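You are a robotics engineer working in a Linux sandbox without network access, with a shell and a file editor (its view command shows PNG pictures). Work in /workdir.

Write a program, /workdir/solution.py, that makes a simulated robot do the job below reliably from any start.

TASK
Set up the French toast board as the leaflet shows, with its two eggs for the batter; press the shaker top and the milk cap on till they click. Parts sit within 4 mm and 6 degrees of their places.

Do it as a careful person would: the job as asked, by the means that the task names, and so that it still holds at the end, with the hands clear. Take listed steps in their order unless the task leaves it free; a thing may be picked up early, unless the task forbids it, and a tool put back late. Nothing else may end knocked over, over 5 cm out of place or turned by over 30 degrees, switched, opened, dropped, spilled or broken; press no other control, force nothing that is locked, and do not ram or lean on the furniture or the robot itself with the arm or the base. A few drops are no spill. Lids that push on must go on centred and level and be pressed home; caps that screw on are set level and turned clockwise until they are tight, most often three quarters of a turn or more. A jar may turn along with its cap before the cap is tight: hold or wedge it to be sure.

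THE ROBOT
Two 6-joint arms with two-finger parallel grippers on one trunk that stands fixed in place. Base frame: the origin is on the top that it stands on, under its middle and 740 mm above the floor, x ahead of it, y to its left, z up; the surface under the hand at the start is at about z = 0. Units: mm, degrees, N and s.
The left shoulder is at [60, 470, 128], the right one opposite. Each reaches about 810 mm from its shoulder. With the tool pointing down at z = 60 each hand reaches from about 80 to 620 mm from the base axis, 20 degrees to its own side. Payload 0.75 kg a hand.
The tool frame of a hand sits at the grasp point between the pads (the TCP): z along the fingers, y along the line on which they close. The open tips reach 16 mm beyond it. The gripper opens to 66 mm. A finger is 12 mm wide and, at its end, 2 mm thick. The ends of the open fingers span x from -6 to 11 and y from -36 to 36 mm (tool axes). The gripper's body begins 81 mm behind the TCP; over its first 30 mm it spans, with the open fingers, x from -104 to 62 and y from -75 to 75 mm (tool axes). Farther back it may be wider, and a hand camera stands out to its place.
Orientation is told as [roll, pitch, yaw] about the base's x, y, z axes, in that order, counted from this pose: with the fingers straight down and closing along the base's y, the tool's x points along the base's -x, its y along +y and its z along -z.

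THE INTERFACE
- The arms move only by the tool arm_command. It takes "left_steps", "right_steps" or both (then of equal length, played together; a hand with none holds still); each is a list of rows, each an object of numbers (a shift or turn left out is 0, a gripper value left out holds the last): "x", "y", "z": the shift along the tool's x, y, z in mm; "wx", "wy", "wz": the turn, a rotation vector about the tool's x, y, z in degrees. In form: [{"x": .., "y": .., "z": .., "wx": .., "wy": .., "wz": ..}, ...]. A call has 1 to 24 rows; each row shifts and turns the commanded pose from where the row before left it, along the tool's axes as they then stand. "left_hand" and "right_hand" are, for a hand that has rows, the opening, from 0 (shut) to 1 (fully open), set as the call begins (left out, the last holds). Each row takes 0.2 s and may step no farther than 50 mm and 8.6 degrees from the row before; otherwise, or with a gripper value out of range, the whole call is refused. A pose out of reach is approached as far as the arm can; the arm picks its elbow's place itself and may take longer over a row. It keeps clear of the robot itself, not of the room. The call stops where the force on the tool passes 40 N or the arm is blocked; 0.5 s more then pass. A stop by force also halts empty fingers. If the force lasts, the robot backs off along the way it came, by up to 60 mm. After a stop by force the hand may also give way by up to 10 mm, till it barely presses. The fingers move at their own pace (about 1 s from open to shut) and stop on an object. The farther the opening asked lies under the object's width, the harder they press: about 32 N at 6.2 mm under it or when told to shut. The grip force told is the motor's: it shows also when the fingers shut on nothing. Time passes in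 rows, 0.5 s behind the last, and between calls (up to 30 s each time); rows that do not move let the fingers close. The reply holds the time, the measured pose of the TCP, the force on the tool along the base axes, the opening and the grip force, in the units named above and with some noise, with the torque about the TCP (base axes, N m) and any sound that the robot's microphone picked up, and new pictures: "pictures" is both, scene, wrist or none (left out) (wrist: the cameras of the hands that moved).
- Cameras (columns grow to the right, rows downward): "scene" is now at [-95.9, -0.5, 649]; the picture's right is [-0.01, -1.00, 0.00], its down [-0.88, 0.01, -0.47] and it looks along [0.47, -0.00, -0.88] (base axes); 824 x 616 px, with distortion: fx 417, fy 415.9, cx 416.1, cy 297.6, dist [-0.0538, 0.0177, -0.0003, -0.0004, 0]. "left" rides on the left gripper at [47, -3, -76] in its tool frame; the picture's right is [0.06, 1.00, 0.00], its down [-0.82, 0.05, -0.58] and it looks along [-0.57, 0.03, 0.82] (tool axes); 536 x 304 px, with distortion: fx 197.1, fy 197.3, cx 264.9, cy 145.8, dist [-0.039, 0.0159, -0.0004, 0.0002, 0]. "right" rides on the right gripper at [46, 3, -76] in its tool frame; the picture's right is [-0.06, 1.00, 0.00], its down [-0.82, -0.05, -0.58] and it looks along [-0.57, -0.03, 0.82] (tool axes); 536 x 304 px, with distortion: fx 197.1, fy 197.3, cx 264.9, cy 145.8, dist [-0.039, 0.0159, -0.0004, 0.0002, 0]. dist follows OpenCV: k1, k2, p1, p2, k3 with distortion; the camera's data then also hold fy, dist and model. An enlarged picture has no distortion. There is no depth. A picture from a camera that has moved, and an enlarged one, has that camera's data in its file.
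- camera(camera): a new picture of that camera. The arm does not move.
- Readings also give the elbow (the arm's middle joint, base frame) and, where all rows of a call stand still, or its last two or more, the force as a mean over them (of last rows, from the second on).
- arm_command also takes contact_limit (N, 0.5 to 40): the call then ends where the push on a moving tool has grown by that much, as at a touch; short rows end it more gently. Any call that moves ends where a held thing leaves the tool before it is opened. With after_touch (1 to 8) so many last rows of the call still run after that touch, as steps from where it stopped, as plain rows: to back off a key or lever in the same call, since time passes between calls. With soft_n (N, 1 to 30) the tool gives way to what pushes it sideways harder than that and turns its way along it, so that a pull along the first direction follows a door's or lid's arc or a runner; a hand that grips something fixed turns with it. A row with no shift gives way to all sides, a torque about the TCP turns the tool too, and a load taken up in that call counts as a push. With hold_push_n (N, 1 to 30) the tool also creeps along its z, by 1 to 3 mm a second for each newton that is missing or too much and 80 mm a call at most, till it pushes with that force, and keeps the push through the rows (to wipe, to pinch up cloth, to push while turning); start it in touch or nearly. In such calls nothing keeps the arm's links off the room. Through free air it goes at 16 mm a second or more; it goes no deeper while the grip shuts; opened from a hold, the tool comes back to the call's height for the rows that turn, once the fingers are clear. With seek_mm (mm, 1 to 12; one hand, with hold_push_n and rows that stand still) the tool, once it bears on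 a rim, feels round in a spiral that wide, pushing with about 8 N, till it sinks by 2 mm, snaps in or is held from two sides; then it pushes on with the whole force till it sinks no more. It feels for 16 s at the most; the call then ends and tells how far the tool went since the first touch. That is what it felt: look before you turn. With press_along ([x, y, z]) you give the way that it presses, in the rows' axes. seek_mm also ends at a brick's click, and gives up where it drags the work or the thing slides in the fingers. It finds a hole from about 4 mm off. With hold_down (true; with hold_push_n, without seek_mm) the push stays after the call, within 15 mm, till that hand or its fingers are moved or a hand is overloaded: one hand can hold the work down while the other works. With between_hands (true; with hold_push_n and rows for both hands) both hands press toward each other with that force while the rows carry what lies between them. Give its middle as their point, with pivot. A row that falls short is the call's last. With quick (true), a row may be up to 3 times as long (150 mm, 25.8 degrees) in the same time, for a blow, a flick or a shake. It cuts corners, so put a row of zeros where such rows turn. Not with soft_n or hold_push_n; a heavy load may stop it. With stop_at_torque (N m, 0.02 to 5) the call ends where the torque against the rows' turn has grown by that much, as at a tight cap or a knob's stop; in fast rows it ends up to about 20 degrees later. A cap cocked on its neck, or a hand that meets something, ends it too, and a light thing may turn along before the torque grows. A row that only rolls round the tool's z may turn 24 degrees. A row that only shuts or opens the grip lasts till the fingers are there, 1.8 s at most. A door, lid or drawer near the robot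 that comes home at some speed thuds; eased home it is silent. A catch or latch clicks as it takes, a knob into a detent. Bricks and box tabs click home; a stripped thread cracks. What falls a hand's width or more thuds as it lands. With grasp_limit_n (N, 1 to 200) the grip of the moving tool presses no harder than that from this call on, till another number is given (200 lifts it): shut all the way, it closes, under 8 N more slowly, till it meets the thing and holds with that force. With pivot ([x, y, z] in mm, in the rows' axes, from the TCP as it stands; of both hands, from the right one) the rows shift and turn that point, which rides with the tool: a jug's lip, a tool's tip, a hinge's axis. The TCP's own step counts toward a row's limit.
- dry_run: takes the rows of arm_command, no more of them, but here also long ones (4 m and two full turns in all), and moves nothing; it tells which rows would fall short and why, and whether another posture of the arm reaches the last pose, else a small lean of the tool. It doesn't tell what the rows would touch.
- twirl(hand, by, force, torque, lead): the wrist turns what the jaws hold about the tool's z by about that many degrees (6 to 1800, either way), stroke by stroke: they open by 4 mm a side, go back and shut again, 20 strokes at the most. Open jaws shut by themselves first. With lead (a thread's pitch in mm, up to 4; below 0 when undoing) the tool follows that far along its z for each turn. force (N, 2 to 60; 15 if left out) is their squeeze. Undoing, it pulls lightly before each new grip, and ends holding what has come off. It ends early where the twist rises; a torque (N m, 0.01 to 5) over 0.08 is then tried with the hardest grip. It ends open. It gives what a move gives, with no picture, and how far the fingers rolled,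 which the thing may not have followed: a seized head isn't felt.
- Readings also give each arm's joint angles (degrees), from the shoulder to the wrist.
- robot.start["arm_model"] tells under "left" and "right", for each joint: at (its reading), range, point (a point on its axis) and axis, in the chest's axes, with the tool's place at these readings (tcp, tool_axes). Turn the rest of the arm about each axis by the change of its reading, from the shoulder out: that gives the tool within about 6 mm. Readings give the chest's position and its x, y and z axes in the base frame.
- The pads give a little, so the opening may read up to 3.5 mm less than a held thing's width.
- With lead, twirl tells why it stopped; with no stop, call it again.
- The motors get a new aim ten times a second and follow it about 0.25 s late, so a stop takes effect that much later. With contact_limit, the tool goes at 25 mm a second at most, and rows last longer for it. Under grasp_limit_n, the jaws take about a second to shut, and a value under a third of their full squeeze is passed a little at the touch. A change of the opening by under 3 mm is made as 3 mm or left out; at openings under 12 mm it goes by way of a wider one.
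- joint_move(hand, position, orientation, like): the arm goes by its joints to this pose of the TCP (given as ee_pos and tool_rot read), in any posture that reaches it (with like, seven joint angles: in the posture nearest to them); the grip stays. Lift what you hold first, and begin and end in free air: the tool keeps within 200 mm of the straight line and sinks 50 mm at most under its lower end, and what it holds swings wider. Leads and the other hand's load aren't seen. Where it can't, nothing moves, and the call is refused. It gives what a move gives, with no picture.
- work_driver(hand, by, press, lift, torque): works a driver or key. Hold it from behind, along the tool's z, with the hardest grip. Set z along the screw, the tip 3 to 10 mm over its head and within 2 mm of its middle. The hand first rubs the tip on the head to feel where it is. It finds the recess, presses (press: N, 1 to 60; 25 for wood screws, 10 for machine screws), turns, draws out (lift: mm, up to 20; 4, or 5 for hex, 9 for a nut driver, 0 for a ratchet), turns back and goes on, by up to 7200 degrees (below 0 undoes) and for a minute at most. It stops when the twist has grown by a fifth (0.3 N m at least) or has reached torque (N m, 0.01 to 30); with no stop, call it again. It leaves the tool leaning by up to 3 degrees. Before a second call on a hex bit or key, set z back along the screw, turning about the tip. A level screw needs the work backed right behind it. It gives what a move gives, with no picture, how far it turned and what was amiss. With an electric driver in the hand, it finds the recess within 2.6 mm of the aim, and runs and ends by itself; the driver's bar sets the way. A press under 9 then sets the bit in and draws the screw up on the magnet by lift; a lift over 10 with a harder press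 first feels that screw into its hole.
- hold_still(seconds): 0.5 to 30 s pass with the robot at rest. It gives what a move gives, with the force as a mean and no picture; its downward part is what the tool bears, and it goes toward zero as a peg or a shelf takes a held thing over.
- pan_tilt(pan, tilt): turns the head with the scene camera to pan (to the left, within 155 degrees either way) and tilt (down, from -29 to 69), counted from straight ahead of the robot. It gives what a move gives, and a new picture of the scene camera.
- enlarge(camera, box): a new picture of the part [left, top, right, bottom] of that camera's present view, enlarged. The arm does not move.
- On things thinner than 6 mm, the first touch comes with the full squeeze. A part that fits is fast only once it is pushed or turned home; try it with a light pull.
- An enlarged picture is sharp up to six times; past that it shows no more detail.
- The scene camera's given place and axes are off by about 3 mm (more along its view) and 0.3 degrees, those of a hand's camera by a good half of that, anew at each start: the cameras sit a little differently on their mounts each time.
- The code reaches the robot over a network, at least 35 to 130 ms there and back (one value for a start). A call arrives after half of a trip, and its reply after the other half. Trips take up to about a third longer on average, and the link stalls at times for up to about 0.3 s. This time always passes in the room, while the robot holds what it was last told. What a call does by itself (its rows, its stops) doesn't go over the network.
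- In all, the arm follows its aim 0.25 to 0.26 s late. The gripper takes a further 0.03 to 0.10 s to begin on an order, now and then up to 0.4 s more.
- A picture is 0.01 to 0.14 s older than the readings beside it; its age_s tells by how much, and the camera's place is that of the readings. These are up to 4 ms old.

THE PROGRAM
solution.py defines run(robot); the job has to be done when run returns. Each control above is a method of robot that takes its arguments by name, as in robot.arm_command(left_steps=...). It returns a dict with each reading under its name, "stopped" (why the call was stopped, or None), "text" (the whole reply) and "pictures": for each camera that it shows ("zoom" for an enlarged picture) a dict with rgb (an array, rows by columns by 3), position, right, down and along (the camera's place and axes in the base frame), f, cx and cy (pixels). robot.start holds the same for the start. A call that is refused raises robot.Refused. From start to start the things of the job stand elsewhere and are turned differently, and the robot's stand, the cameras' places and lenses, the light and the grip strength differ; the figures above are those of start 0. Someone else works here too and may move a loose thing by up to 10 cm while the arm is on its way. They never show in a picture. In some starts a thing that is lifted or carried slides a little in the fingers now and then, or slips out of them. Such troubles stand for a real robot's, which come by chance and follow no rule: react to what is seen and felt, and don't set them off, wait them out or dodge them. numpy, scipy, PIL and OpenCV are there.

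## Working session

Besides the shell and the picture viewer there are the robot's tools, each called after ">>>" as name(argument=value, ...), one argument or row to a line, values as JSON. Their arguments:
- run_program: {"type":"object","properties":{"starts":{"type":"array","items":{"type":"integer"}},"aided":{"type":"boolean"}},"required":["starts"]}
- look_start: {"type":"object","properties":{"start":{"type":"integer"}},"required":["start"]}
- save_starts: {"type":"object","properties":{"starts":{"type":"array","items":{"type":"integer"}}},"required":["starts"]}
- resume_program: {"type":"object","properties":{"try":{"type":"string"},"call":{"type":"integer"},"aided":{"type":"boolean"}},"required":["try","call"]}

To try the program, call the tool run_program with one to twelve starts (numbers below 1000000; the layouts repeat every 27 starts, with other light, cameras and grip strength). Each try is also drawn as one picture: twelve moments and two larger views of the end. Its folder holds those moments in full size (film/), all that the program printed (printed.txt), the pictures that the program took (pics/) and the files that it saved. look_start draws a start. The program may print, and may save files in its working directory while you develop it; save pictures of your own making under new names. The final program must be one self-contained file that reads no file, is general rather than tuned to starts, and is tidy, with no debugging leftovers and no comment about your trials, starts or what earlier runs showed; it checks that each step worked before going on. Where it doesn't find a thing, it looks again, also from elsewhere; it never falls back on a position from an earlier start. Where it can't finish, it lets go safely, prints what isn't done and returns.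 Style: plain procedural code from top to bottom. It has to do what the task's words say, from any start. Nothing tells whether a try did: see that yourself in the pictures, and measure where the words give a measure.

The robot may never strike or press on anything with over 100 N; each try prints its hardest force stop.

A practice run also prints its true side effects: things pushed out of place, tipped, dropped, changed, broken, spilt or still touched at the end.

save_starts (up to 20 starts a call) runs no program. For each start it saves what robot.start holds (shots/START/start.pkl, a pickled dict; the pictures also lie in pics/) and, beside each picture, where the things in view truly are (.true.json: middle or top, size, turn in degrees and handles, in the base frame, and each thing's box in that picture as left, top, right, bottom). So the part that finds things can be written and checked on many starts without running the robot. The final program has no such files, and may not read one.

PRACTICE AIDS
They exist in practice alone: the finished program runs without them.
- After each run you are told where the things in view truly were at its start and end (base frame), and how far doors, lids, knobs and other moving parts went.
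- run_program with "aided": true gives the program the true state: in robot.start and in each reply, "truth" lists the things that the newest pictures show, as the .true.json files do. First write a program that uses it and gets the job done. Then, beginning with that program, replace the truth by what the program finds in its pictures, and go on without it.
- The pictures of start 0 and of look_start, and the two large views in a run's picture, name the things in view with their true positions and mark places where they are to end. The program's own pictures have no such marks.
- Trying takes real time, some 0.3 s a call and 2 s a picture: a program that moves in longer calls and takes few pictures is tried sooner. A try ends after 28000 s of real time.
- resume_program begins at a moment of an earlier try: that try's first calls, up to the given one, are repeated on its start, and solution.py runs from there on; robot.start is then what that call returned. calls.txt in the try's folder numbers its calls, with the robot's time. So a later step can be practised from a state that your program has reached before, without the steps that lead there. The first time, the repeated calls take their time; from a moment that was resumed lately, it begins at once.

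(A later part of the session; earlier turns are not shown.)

```bash
cd /workdir; sed -n 1,420p solution.py
```

```text
"""Sets up the French toast board with two soft-jointed arms.

Every thing is known by its shape, which is matched to the edges in the pictures. The hand
cameras also tell how far the arms' readings are off. Each step of the leaflet is planned clear of
everything else, carried out by feel, checked with the scene camera and repeated if it failed.
Units are mm, degrees and N; a pose is a 4 x 4 matrix.
"""
from itertools import permutations, product
from types import SimpleNamespace as Record

import cv2
import numpy as np
from scipy.spatial import ConvexHull
from scipy.spatial.transform import Rotation


class Setback(Exception):
    """A move did not go as planned."""


# Geometry

def turn(vector):
    return cv2.Rodrigues(np.radians(np.array(vector, float)))[0]


def turn_of(matrix):
    return Rotation.from_matrix(matrix[:3, :3]).as_rotvec(degrees=True)


def pose(place=(0, 0, 0), rotation=np.eye(3)):
    matrix = np.eye(4)
    matrix[:3, :3], matrix[:3, 3] = rotation, place
    return matrix


def yawed(angle):
    return pose(rotation=turn([0, 0, angle]))


def raised(frame, height):
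    return pose([0, 0, height]) @ frame


def inverse(frame):
    return pose(-frame[:3, 3] @ frame[:3, :3], frame[:3, :3].T)


def apply(frame, points):
    return np.asarray(points, float) @ frame[:3, :3].T + frame[:3, 3]


def unit(vectors):
    return vectors / np.maximum(np.linalg.norm(vectors, axis=-1, keepdims=True), 1e-9)


def tilt(axis):
    return np.degrees(np.arccos(np.clip(axis[2], -1, 1)))


def heading(frame):
    return np.degrees(np.arctan2(frame[1, 0], frame[0, 0]))


def motion(twist, pivot):
    """The rigid motion that shifts the pivot by twist[:3] and turns about it by twist[3:]."""
    rotation = turn(twist[3:])
    return pose(pivot - rotation @ pivot + twist[:3], rotation)


def twist_of(change, pivot):
    return np.r_[apply(change, pivot) - pivot, turn_of(change)]


def between(start, end, shares):
    twist = twist_of(end @ inverse(start), start[:3, 3])
    return [motion(twist * share, start[:3, 3]) @ start for share in shares]


def span(start, end):
    """How far apart two poses are, with a degree counted as 5 mm."""
    return max(np.linalg.norm((end - start)[:3, 3]), 5 * np.linalg.norm(turn_of(inverse(start) @ end)))


def milestones(frames):
    return np.cumsum([0, *(span(start, end) + 1e-6 for start, end in zip(frames, frames[1:]))])


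def eased(steps):
    return (1 - np.cos(np.linspace(0, np.pi, int(steps) + 3)[1:])) / 2


def paced(frames, stride=18):
    """Poses about a stride apart along this line of poses, which start and stop gently."""
    marks = milestones(frames)
    places = np.interp(eased(marks[-1] / stride) * marks[-1], marks, range(len(marks)))
    legs = np.minimum(places.astype(int), len(frames) - 2)
    return [between(frames[leg], frames[leg + 1], [place - leg])[0] for leg, place in zip(legs, places)]


# Shapes, each in its own frame with z up from its foot

def ring(radius, z, at=(0, 0), across=None):
    angles = np.radians(np.arange(0, 360, 6))
    return np.column_stack([at[0] + radius * np.cos(angles),
                            at[1] + (across or radius) * np.sin(angles), z + 0 * angles])


def lathe(*profile, at=(0, 0)):
    return np.vstack([ring(radius, z, at) for radius, z in profile])


def rectangle(a, b, z, at=(0, 0), corner=0):
    angles = np.linspace(0, np.pi / 2, 5 if corner else 1)
    arc = np.column_stack([np.cos(angles), np.sin(angles)]) * corner + [a - corner, b - corner]
    outline = np.vstack([arc, arc[::-1] * [-1, 1], -arc, arc[::-1] * [1, -1]]) + at
    return np.column_stack([outline, np.full(len(outline), z)])


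def box(xs, ys, zs):
    return np.array(list(product(xs, ys, zs)), float)


def labels(radius, half_angle, low, high):
    angles = np.radians(np.linspace(-half_angle, half_angle, 17))
    arc = radius * np.column_stack([np.sin(angles), np.cos(angles), 0 * angles])
    outline = np.vstack([arc + [0, 0, low], arc[::-1] + [0, 0, high]])
    return [outline, outline * [-1, -1, 1]]


def shape(hulls=(), lines=(), blocks=(), hollow=False):
    """Hulls are convex solids whose outline shows, blocks only take up room, lines are edges."""
    solids = []
    for points in blocks if hollow else [*hulls, *blocks]:
        planes = np.unique(ConvexHull(points).equations.round(4), axis=0)
        middle = points.mean(0)
        solids.append(Record(points=points, planes=planes, middle=middle,
                             radius=np.linalg.norm(points - middle, axis=1).max()))
    return Record(hulls=hulls, lines=lines, solids=solids,
                  points=np.vstack([*hulls, *lines, *blocks]))


BOARD_TOP, HOLE_FLOOR, ROW = 30.3, 16, -68
OVALS, EGG_HOLES = [(-95, 45), (95, 45)], [(-165, ROW), (-100, ROW)]
MILK_HOLE, SQUARE_HOLE, VANILLA_HOLE, TUBE = (-22, ROW), (54, ROW), (118, ROW), (172.2, ROW)
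TUBE_TOP = 72
TUB_FOOT = ring(52.3, 3.3, across=38.5)
TUB_RIM = ring(82.2, 66.3 + 11.5 * ring(1, 0)[:, 0] ** 2, across=53.7)
FORK_HEAD = np.array([(0, y, z) for y, z in [
    (2.9, 91), (2.9, 118), (11.7, 132), (11.7, 140), (10.2, 176), (8.5, 176), (7, 140),
    (5.5, 140), (4, 176), (2.3, 176), (0.7, 140)]], float)
FORK_OUTLINE = np.vstack([FORK_HEAD, FORK_HEAD[::-1] * [1, -1, 1]])
SHAKER_LABEL = box((20.8,), (-18, 18), (18.5, 47.9))[[0, 1, 3, 2]]

BOARD = shape(
    lines=[rectangle(200, 110, BOARD_TOP), rectangle(22, 22, BOARD_TOP, SQUARE_HOLE),
           *(ring(59.2, BOARD_TOP, at, 43.8) for at in OVALS),
           *(ring(21.3, BOARD_TOP, at) for at in EGG_HOLES),
           ring(27.5, BOARD_TOP, MILK_HOLE), ring(18.2, BOARD_TOP, VANILLA_HOLE),
           ring(12.2, TUBE_TOP, TUBE), ring(8.6, TUBE_TOP - 1.8, TUBE)],
    blocks=[box((-200, 200), (-110, 110), (0, BOARD_TOP)),
            lathe((12.2, BOARD_TOP), (12.2, TUBE_TOP - 4), at=TUBE)])
TRAY = shape(
    [np.vstack([rectangle(104.3, 154.3, z, corner=12) for z in (0.5, 11)])], hollow=True,
    blocks=[box((-100, 100), (-150, 150), (0, 4)),
            *(box((s * 99.5, s * 103.5), (-148, 148), (0, 11.4)) for s in (1, -1)),
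            *(box((-98, 98), (s * 149.5, s * 153.5), (0, 11.4)) for s in (1, -1))])
TUB = shape([np.vstack([ring(49.3, 0, across=35.5), TUB_FOOT, TUB_RIM])], [TUB_RIM])
EGG = shape([lathe(*((22 * np.sin(a) * (1 + 0.104 * np.cos(a)), 28.5 * (1 - np.cos(a)))
                     for a in np.linspace(0.05, np.pi - 0.05, 21)))])
MILK = shape([lathe((22.5, 0), (26, 3.5), (26, 66.2), (21.4, 78), (16, 92.6)),
              lathe((16, 92.6), (16, 103.4)), lathe((17.5, 103.4), (17.5, 109.2), (16, 110.7))],
             labels(26, 60, 24.3, 56))
SHAKER = shape([np.vstack([rectangle(17, 17, 0), rectangle(20.8, 20.8, 3.8, corner=3.8),
                           rectangle(20.8, 20.8, 63.6, corner=3.8), rectangle(17, 17, 67.4)]),
                lathe((16.9, 67.4), (16.9, 78.5), (16, 79.4))],
               [ring(14.6, 79.4), *(apply(yawed(a), SHAKER_LABEL) for a in range(0, 360, 90))])
VANILLA = shape([lathe((14.4, 0), (17.1, 2.7), (17.1, 56), (14.2, 62), (10.9, 66), (9, 69.4)),
                 lathe((10.9, 74.2), (10.9, 88.3), (10.2, 89))], labels(17.1, 61, 20.2, 45.7))
CAP = shape([lathe((20.5, 0), (20.5, 12.2))], [ring(20.5, 12.2)])
TOP = shape([lathe((19.7, 0), (19.7, 16.4))], [ring(19.7, 16.4)])
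FORK = shape([lathe((4.9, 0), (7.3, 2.8), (7.3, 87.4), (5.3, 91.3))], [FORK_OUTLINE])


def fingers(gap):
    finger = np.vstack([box((-5, 9), (0, 3), (16.5,)), box((-22, 30), (0, 38), (-62, -81))])
    return [(finger + [0, gap / 2, 0]) * [1, side, 1] for side in (1, -1)]


GRIPPER_BODY = [box((-26, 26), (-75, 75), (-111, -81)), box((-104, -26), (-23, 23), (-165, -81)),
                box((26, 62), (-16, 16), (-111, -78)), box((-32, 32), (-38, 38), (-225, -111))]


# Matching shapes to pictures. A body is a pair of a shape and its pose.

def make_view(picture, correction):
    axes = np.column_stack([picture[key] for key in ("right", "down", "along")])
    frame = correction @ pose(picture["position"], Rotation.from_matrix(axes).as_matrix())
    image = cv2.GaussianBlur(picture["rgb"].astype(np.float32) + 25, (0, 0), 0.8)
    slope = (cv2.Sobel(image, -1, 1, 0) + 1j * cv2.Sobel(image, -1, 0, 1)) / (8 * image)
    grain = (slope ** 2).sum(2) / ((np.abs(slope) ** 2).sum(2) + 0.04 ** 2)
    return Record(frame=frame, image=image, size=np.array(image.shape[1::-1]), f=picture["f"],
                  centre=np.array([picture["cx"], picture["cy"]]),
                  grain=np.dstack([grain.real, grain.imag]).astype(np.float32))


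def project(view, points):
    local = (points - view.frame[:3, 3]) @ view.frame[:3, :3]
    return view.centre + view.f * local[..., :2] / np.maximum(local[..., 2:], 1)


def in_picture(view, pixels, margin=3):
    return ((pixels > margin) & (pixels < view.size - 1 - margin)).all(-1)


def sample(image, pixels):
    spots = pixels.reshape(-1, *pixels.shape[-2:]).astype(np.float32)
    values = cv2.remap(image, spots, None, cv2.INTER_LINEAR, borderMode=cv2.BORDER_REPLICATE)
    return values.reshape(pixels.shape[:-1] + image.shape[2:])


def hidden(points, eye, bodies):
    covered = np.zeros(len(points), bool)
    for form, frame in bodies:
        local, origin = apply(inverse(frame), points), apply(inverse(frame), eye)
        rays = unit(local - origin)
        for solid in form.solids:
            miss = np.linalg.norm(np.cross(solid.middle - origin, rays), axis=1)
            near = np.flatnonzero((miss < solid.radius) & ~covered)
            normals, offsets = solid.planes[:, :3], solid.planes[:, 3] + 0.5
            at_point, at_eye = local[near] @ normals.T + offsets, normals @ origin + offsets
            cut = at_point / (at_point - at_eye + 1e-9)
            enters = np.where(at_point > at_eye, cut, 0).max(1, initial=0)
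            leaves = np.where(at_point > at_eye, 1, cut).min(1, initial=1)
            covered[near] = (enters < leaves) & (at_eye > 0).any()
    return covered


def edge_points(view, bodies, others=(), spacing=5):
    """Points on the bodies' edges that the view shows, their normals in it, and which lie on hulls."""
    eye = view.frame[:3, 3]
    loops = [apply(frame, line) for form, frame in bodies for line in form.lines]
    on_lines = sum(map(len, loops))
    for form, frame in bodies:
        for hull in form.hulls:
            points = apply(frame, hull)
            ahead = unit(points.mean(0) - eye)
            side = unit(np.cross(ahead, [0.3, 0.5, 0.8]))
            flat = (points - eye) @ np.column_stack([side, np.cross(ahead, side)])
            flat *= 1000 / np.maximum((points - eye) @ ahead, 1)[:, None]
            loops.append(points[cv2.convexHull(flat.astype(np.float32), returnPoints=False)[:, 0]])
    starts = np.vstack(loops)
    spans = np.vstack([np.roll(loop, -1, 0) for loop in loops]) - starts
    counts = (np.linalg.norm(spans, axis=1) / 3).astype(int) + 1
    steps = np.repeat(spans / counts[:, None], counts, 0)
    starts = np.repeat(starts, counts, 0) + steps * np.concatenate([*map(np.arange, counts)])[:, None]
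    begin, end = project(view, starts), project(view, starts + steps)
    lengths = np.linalg.norm(end - begin, axis=1) * in_picture(view, begin)
    lengths *= (starts - eye) @ view.frame[:3, 2] > 45
    run = np.cumsum(lengths)
    marks = np.arange(spacing / 2, run[-1], spacing)
    k = np.searchsorted(run, marks)
    points = starts[k] + steps[k] * (1 - (run[k] - marks) / lengths[k])[:, None]
    shown = in_picture(view, project(view, points)) & ~hidden(points, eye, [*bodies, *others])
    return points[shown], unit(end - begin)[k][shown, ::-1] * [1, -1], k[shown] >= counts[:on_lines].sum()


def edge_offsets(view, pixels, normals, reach):
    """How far along each normal the likeliest edge of the picture lies, and its contrast."""
    offsets = np.arange(-reach - 1.5, reach + 1.6, 0.5)
    along = np.arange(-2, 3)[:, None, None] * (normals[:, ::-1] * [1, -1])[:, None, None]
    grid = pixels[:, None, None] + along + offsets[:, None] * normals[:, None, None]
    profile = sample(view.image, grid).mean(1)
    profile /= profile.mean(1, keepdims=True)
    slope, offsets = np.linalg.norm(profile[:, 2:] - profile[:, :-2], axis=2), offsets[2:-2]
    before, peak, after = slope[:, :-2], slope[:, 1:-1], slope[:, 2:]
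    worth = (peak >= before) * (peak > after) * np.sqrt(peak) * np.exp(-(offsets / reach) ** 2)
    best = np.arange(len(pixels)), worth.argmax(1)
    before, peak, after = before[best], peak[best], after[best]
    fine = 0.25 * (before - after) / np.minimum(before - 2 * peak + after, -1e-9)
    return offsets[best[1]] + fine * (worth[best] > 0), peak * (worth[best] > 0)


def alignment(grain, pixels, normals):
    """How well the picture's edges at these pixels run across these normals, from -1 to 1."""
    doubled = np.column_stack([normals[:, 0] ** 2 - normals[:, 1] ** 2, 2 * normals.prod(1)])
    return (sample(grain, pixels) * doubled).sum(-1)


def agreement(views, bodies, others):
    """The alignment at each point of the bodies' edges in the views."""
    scores = [np.zeros(0)]
    for view in views:
        points, normals, _ = edge_points(view, bodies, others, 3)
        if len(points):
            scores.append(alignment(view.grain, project(view, points), normals))
    return np.concatenate(scores)


def pixel_rates(view, points, pivot):
    pixels = project(view, points)
    rates = [project(view, apply(motion(twist, pivot), points)) - pixels for twist in np.eye(6) / 100]
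    return pixels, 100 * np.stack(rates, -1)


def rough_match(views, bodies, others, pivot, spread):
    """Tries random motions, ever finer, and gives the one that lays most edges onto edges."""
    sights = []
    for view in views:
        points, normals, _ = edge_points(view, bodies, others)
        if len(points) >= 10:
            few = slice(None, None, len(points) // 150 + 1)
            pixels, rates = pixel_rates(view, points[few], pivot)
            sights.append((view, pixels, normals[few], rates @ spread))
    size = spread.shape[1]
    if not sights:
        return np.zeros(size)
    rates = np.concatenate([sight[3] for sight in sights])
    gains, modes = np.linalg.eigh(np.einsum("nai,naj->ij", rates, rates) / len(rates))
    random = np.random.default_rng(0)
    trials = 1.3 * random.normal(size=(5000, size)) * np.linspace(0, 1, 5000)[:, None] ** 0.2
    for blur in np.geomspace(max(np.sqrt(gains.sum()) / 5, 1.2), 1.2, 4):
        grains = [cv2.GaussianBlur(sight[0].grain, (0, 0), blur) for sight in sights]
        for _ in range(3):
            score = sum(alignment(grain, pixels + np.einsum("nai,mi->mna", rates, trials), normals).sum(1)
                        for grain, (_, pixels, normals, rates) in zip(grains, sights))
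            best = trials[np.argsort(-score * np.exp(-0.01 * (trials ** 2).sum(1)))[:50]]
            strides = np.minimum(0.5 * blur / np.sqrt(np.abs(gains) + 1e-9), 0.4)
            trials = np.vstack([best, np.repeat(best, 16, 0) + random.normal(size=(800, size)) * strides @ modes.T])
    return best[0]


def rarity(normals, chosen):
    """Weights for the chosen edge points by which all directions of edges count alike."""
    return chosen / (15 + (np.abs(normals @ normals[chosen].T) > 0.95).sum(1))


def match(views, bodies, others, pivot, spread):
    """Moves the bodies together till their edges fit the views.

    The motion is the twist spread @ amounts about the pivot, with amounts about 1 in size. Gives
    that motion, the amounts, their covariance, and the shares of all edge points and of those on the
    outlines that were found.
    """
    amounts = rough_match(views, bodies, others, pivot, spread)
    for reach in (5, 3, 2, 2):
        change = motion(spread @ amounts, pivot)
        parts = []
        for view in views:
            points, normals, outer = edge_points(view, [(form, change @ frame) for form, frame in bodies], others)
            if len(points) >= 10:
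                pixels, rates = pixel_rates(view, points, apply(change, pivot))
                parts.append((np.einsum("na,nai->ni", normals, rates) @ spread,
                              *edge_offsets(view, pixels, normals, reach), alignment(view.grain, pixels, normals),
                              rarity(normals, outer >= 0), rarity(normals, outer)))
        if not parts:
            return Record(change=np.eye(4), share=0, outline=0, count=0)
        rates, offsets, contrast, aligned, all_edges, outlines = map(np.concatenate, zip(*parts))
        step = np.zeros(len(amounts))
        for _ in range(4):
            misfit = (offsets - rates @ step) / (reach / 3.5)
            weights = 0.25 * contrast ** 2 / (contrast ** 2 + 0.04 ** 2) / (1 + misfit ** 2) ** 2
            information = rates.T @ (rates * weights[:, None]) + np.eye(len(amounts))
            step = np.linalg.solve(information, rates.T @ (weights * offsets) - amounts)
        amounts = amounts + step
    found = (np.abs(offsets - rates @ step) < 1.2) & (aligned > 0.1)
    return Record(change=motion(spread @ amounts, pivot), amounts=amounts, covariance=np.linalg.inv(information),
                  share=found @ all_edges / all_edges.sum(), outline=found @ outlines / max(outlines.sum(), 1),
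                  count=len(found))


# The kinds of things, and the ways a hand can hold them

DOWN = np.diag([-1.0, 1.0, -1.0])

# Bounds on log(red / green), log(blue / green) and log(green), less those of the table
WOOD = [(-0.1, 0.3), (-0.55, 0.15), (-0.6, 0.4)]
COOL = [(-9, -0.1), (-9, 9), (-9, 9)]
SLATE = [(-0.48, -0.13), (0.12, 0.5), (-1.1, -0.05)]
GREEN = [(-9, -0.5), (-9, -0.1), (-9, 9)]
RED = [(0.6, 9), (-9, 9), (-9, 9)]
BLUE = [(-9, -0.55), (0.55, 9), (-9, 9)]
BROWN = [(0.2, 0.7), (-0.8, 0), (-1.6, -0.2)]
WHITE = [(-0.28, 0.02), (0.03, 0.36), (-0.45, 9)]
BLACK = [(-0.4, 0.2), (-0.1, 0.5), (-9, -0.6)]
STEEL = [(-0.3, 0.03), (0.04, 0.38), (-1.1, 0.9)]
TOPPLED = (25, 55, 90)


def grips_at(site, slants, below):
    """Tool poses that close along the site's y, with the fingertips this far along its z."""
    grips = []
    for slant, roll in product(slants, (0, 180)):
        angle = np.radians(abs(slant))
        pad = [2, 0, 16.5 - (below - 7 * np.sin(angle)) / np.cos(angle)]
        grips.append(site @ pose(rotation=turn([0, slant, 0]) @ turn([0, 0, roll])) @ inverse(pose(pad)))
    return grips


def round_grips(height, below, slants=(0, 12, 22, 32, 42, 54), angles=range(0, 360, 15)):
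    """Grips from above an upright thing."""
    return [grip for angle in angles for grip in grips_at(yawed(angle) @ pose([0, 0, height], DOWN), slants, below)]


def side_grips(height, below, slants, step=15):
    """Grips from the side of an upright thing, leaning toward its head."""
    return [grip for angle in range(0, 360, step)
            for grip in grips_at(pose([0, 0, height], turn([0, 0, angle]) @ turn([0, 90, 0])), slants, below)]


def press_grips(height):
    """Tool poses at which a corner of the shut fingertips bears on the middle of a lid."""
    sites = [yawed(angle) @ pose([-7, 0, height], DOWN) for angle in range(0, 360, 15)]
    return [grip for site in sites for grip in grips_at(site, (6, 12, 22, 32, 42), 0)]


def rim_grips():
    """Grips on the long walls of a tub."""
    grips = []
    for k in (*range(7, 24, 2), *range(37, 54, 2)):
```

View /workdir/runs/039_start229/film.png

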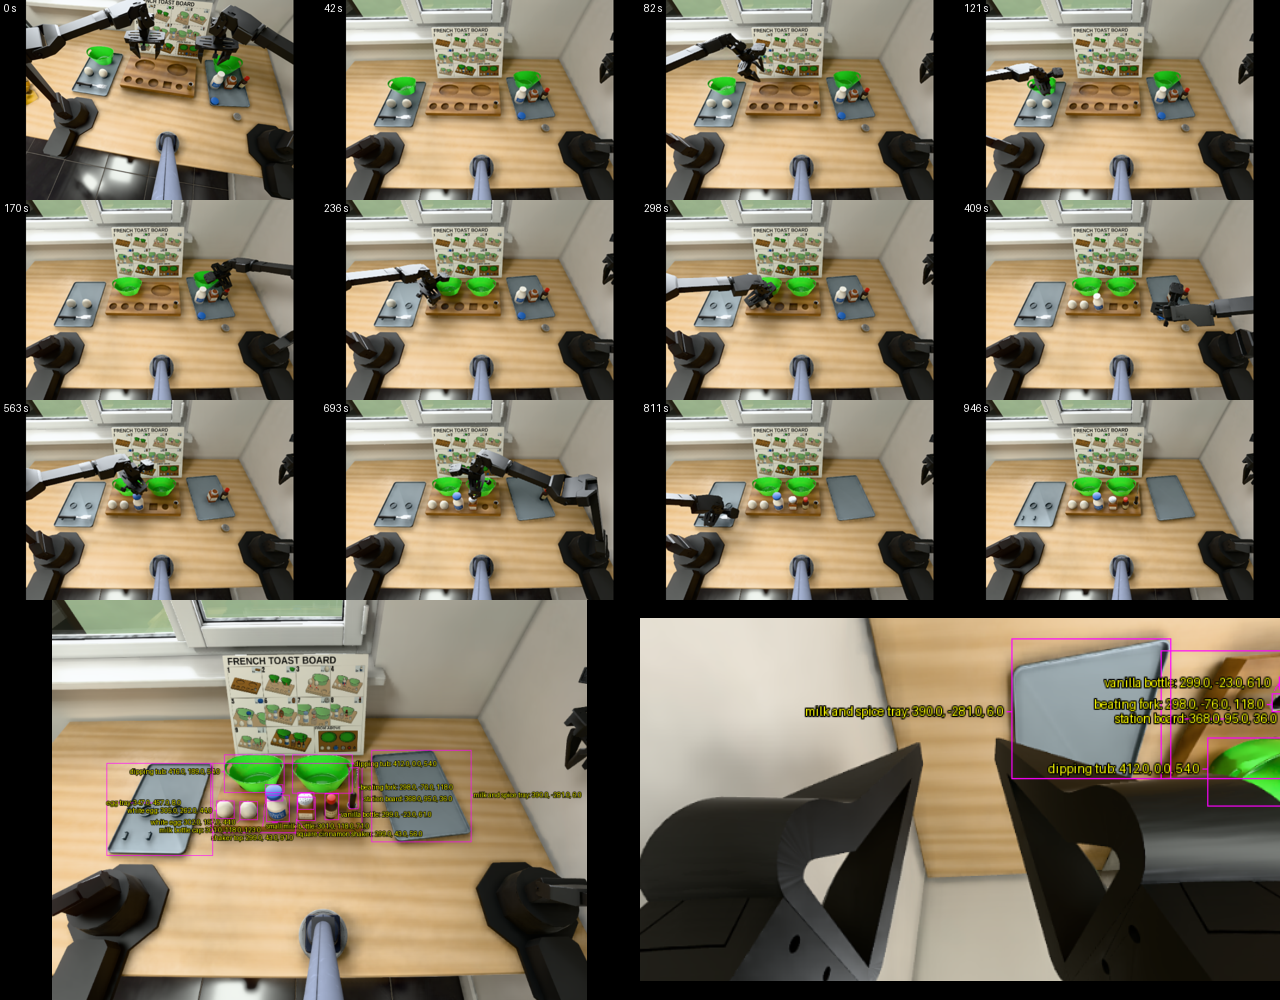

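```bash
cd /workdir; grep -n -i "stop" runs/039_start229/calls.txt | head; wc -l runs/039_start229/calls.txt; head -c 1500 runs/039_start229/calls.txt; ls runs/039_start229/pics | wc -l; ls runs/039_start229/pics | tail
```

```text
794 runs/039_start229/calls.txt
1 1.6 s joint_move
2 3.3 s joint_move
3 5.2 s joint_move
4 6.5 s pan_tilt
5 6.7 s enlarge
6 6.9 s enlarge
7 7.1 s enlarge
8 24.4 s enlarge
9 24.8 s enlarge
10 25.1 s enlarge
11 25.4 s enlarge
12 29.0 s enlarge
13 29.4 s enlarge
14 29.8 s enlarge
15 30.2 s enlarge
16 30.5 s enlarge
17 30.9 s enlarge
18 33.0 s enlarge
19 33.5 s enlarge
20 33.9 s enlarge
21 34.3 s enlarge
22 34.6 s enlarge
23 34.9 s enlarge
24 35.2 s enlarge
25 38.6 s enlarge
26 41.7 s enlarge
27 42.8 s enlarge
28 43.6 s enlarge
29 44.5 s enlarge
30 49.5 s enlarge
31 50.6 s enlarge
32 51.5 s enlarge
33 59.7 s enlarge
34 60.9 s enlarge
35 62.9 s joint_move
36 64.5 s joint_move
37 65.7 s hold_still
38 65.8 s enlarge
39 67.6 s joint_move
40 69.2 s joint_move
41 71.1 s joint_move
42 72.9 s joint_move
43 74.1 s hold_still
44 74.2 s enlarge
45 76.2 s joint_move
46 78.0 s joint_move
47 79.5 s joint_move
48 80.9 s joint_move
49 82.1 s hold_still
50 82.2 s enlarge
51 83.8 s joint_move
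52 85.3 s joint_move
53 86.8 s joint_move
54 88.4 s joint_move
55 89.5 s hold_still
56 89.6 s enlarge
57 91.3 s joint_move
58 92.8 s joint_move
59 94.5 s joint_move
60 96.1 s joint_move
61 97.2 s hold_still
62 97.4 s enlarge
63 99.2 s joint_move
64 100.8 s joint_move
65 101.4 s dry_run
66 101.7 s dry_run
67 104.2 s arm_command
68 106.0 s joint_move
69 107.1 s hold_still
70 107.2 s enlarge
71 108.7 s arm_command
72 109.7 s arm_command
73 110.8 s hold_still
74 111.0 s enlarge
75 114.0 s arm_command
76 115.2 s hold_still
77 115.3 s enlarge
78 434
842_zoom.json
842_zoom.png
845_zoom.json
845_zoom.png
846_zoom.json
846_zoom.png
847_zoom.json
847_zoom.png
848_zoom.json
848_zoom.png
```

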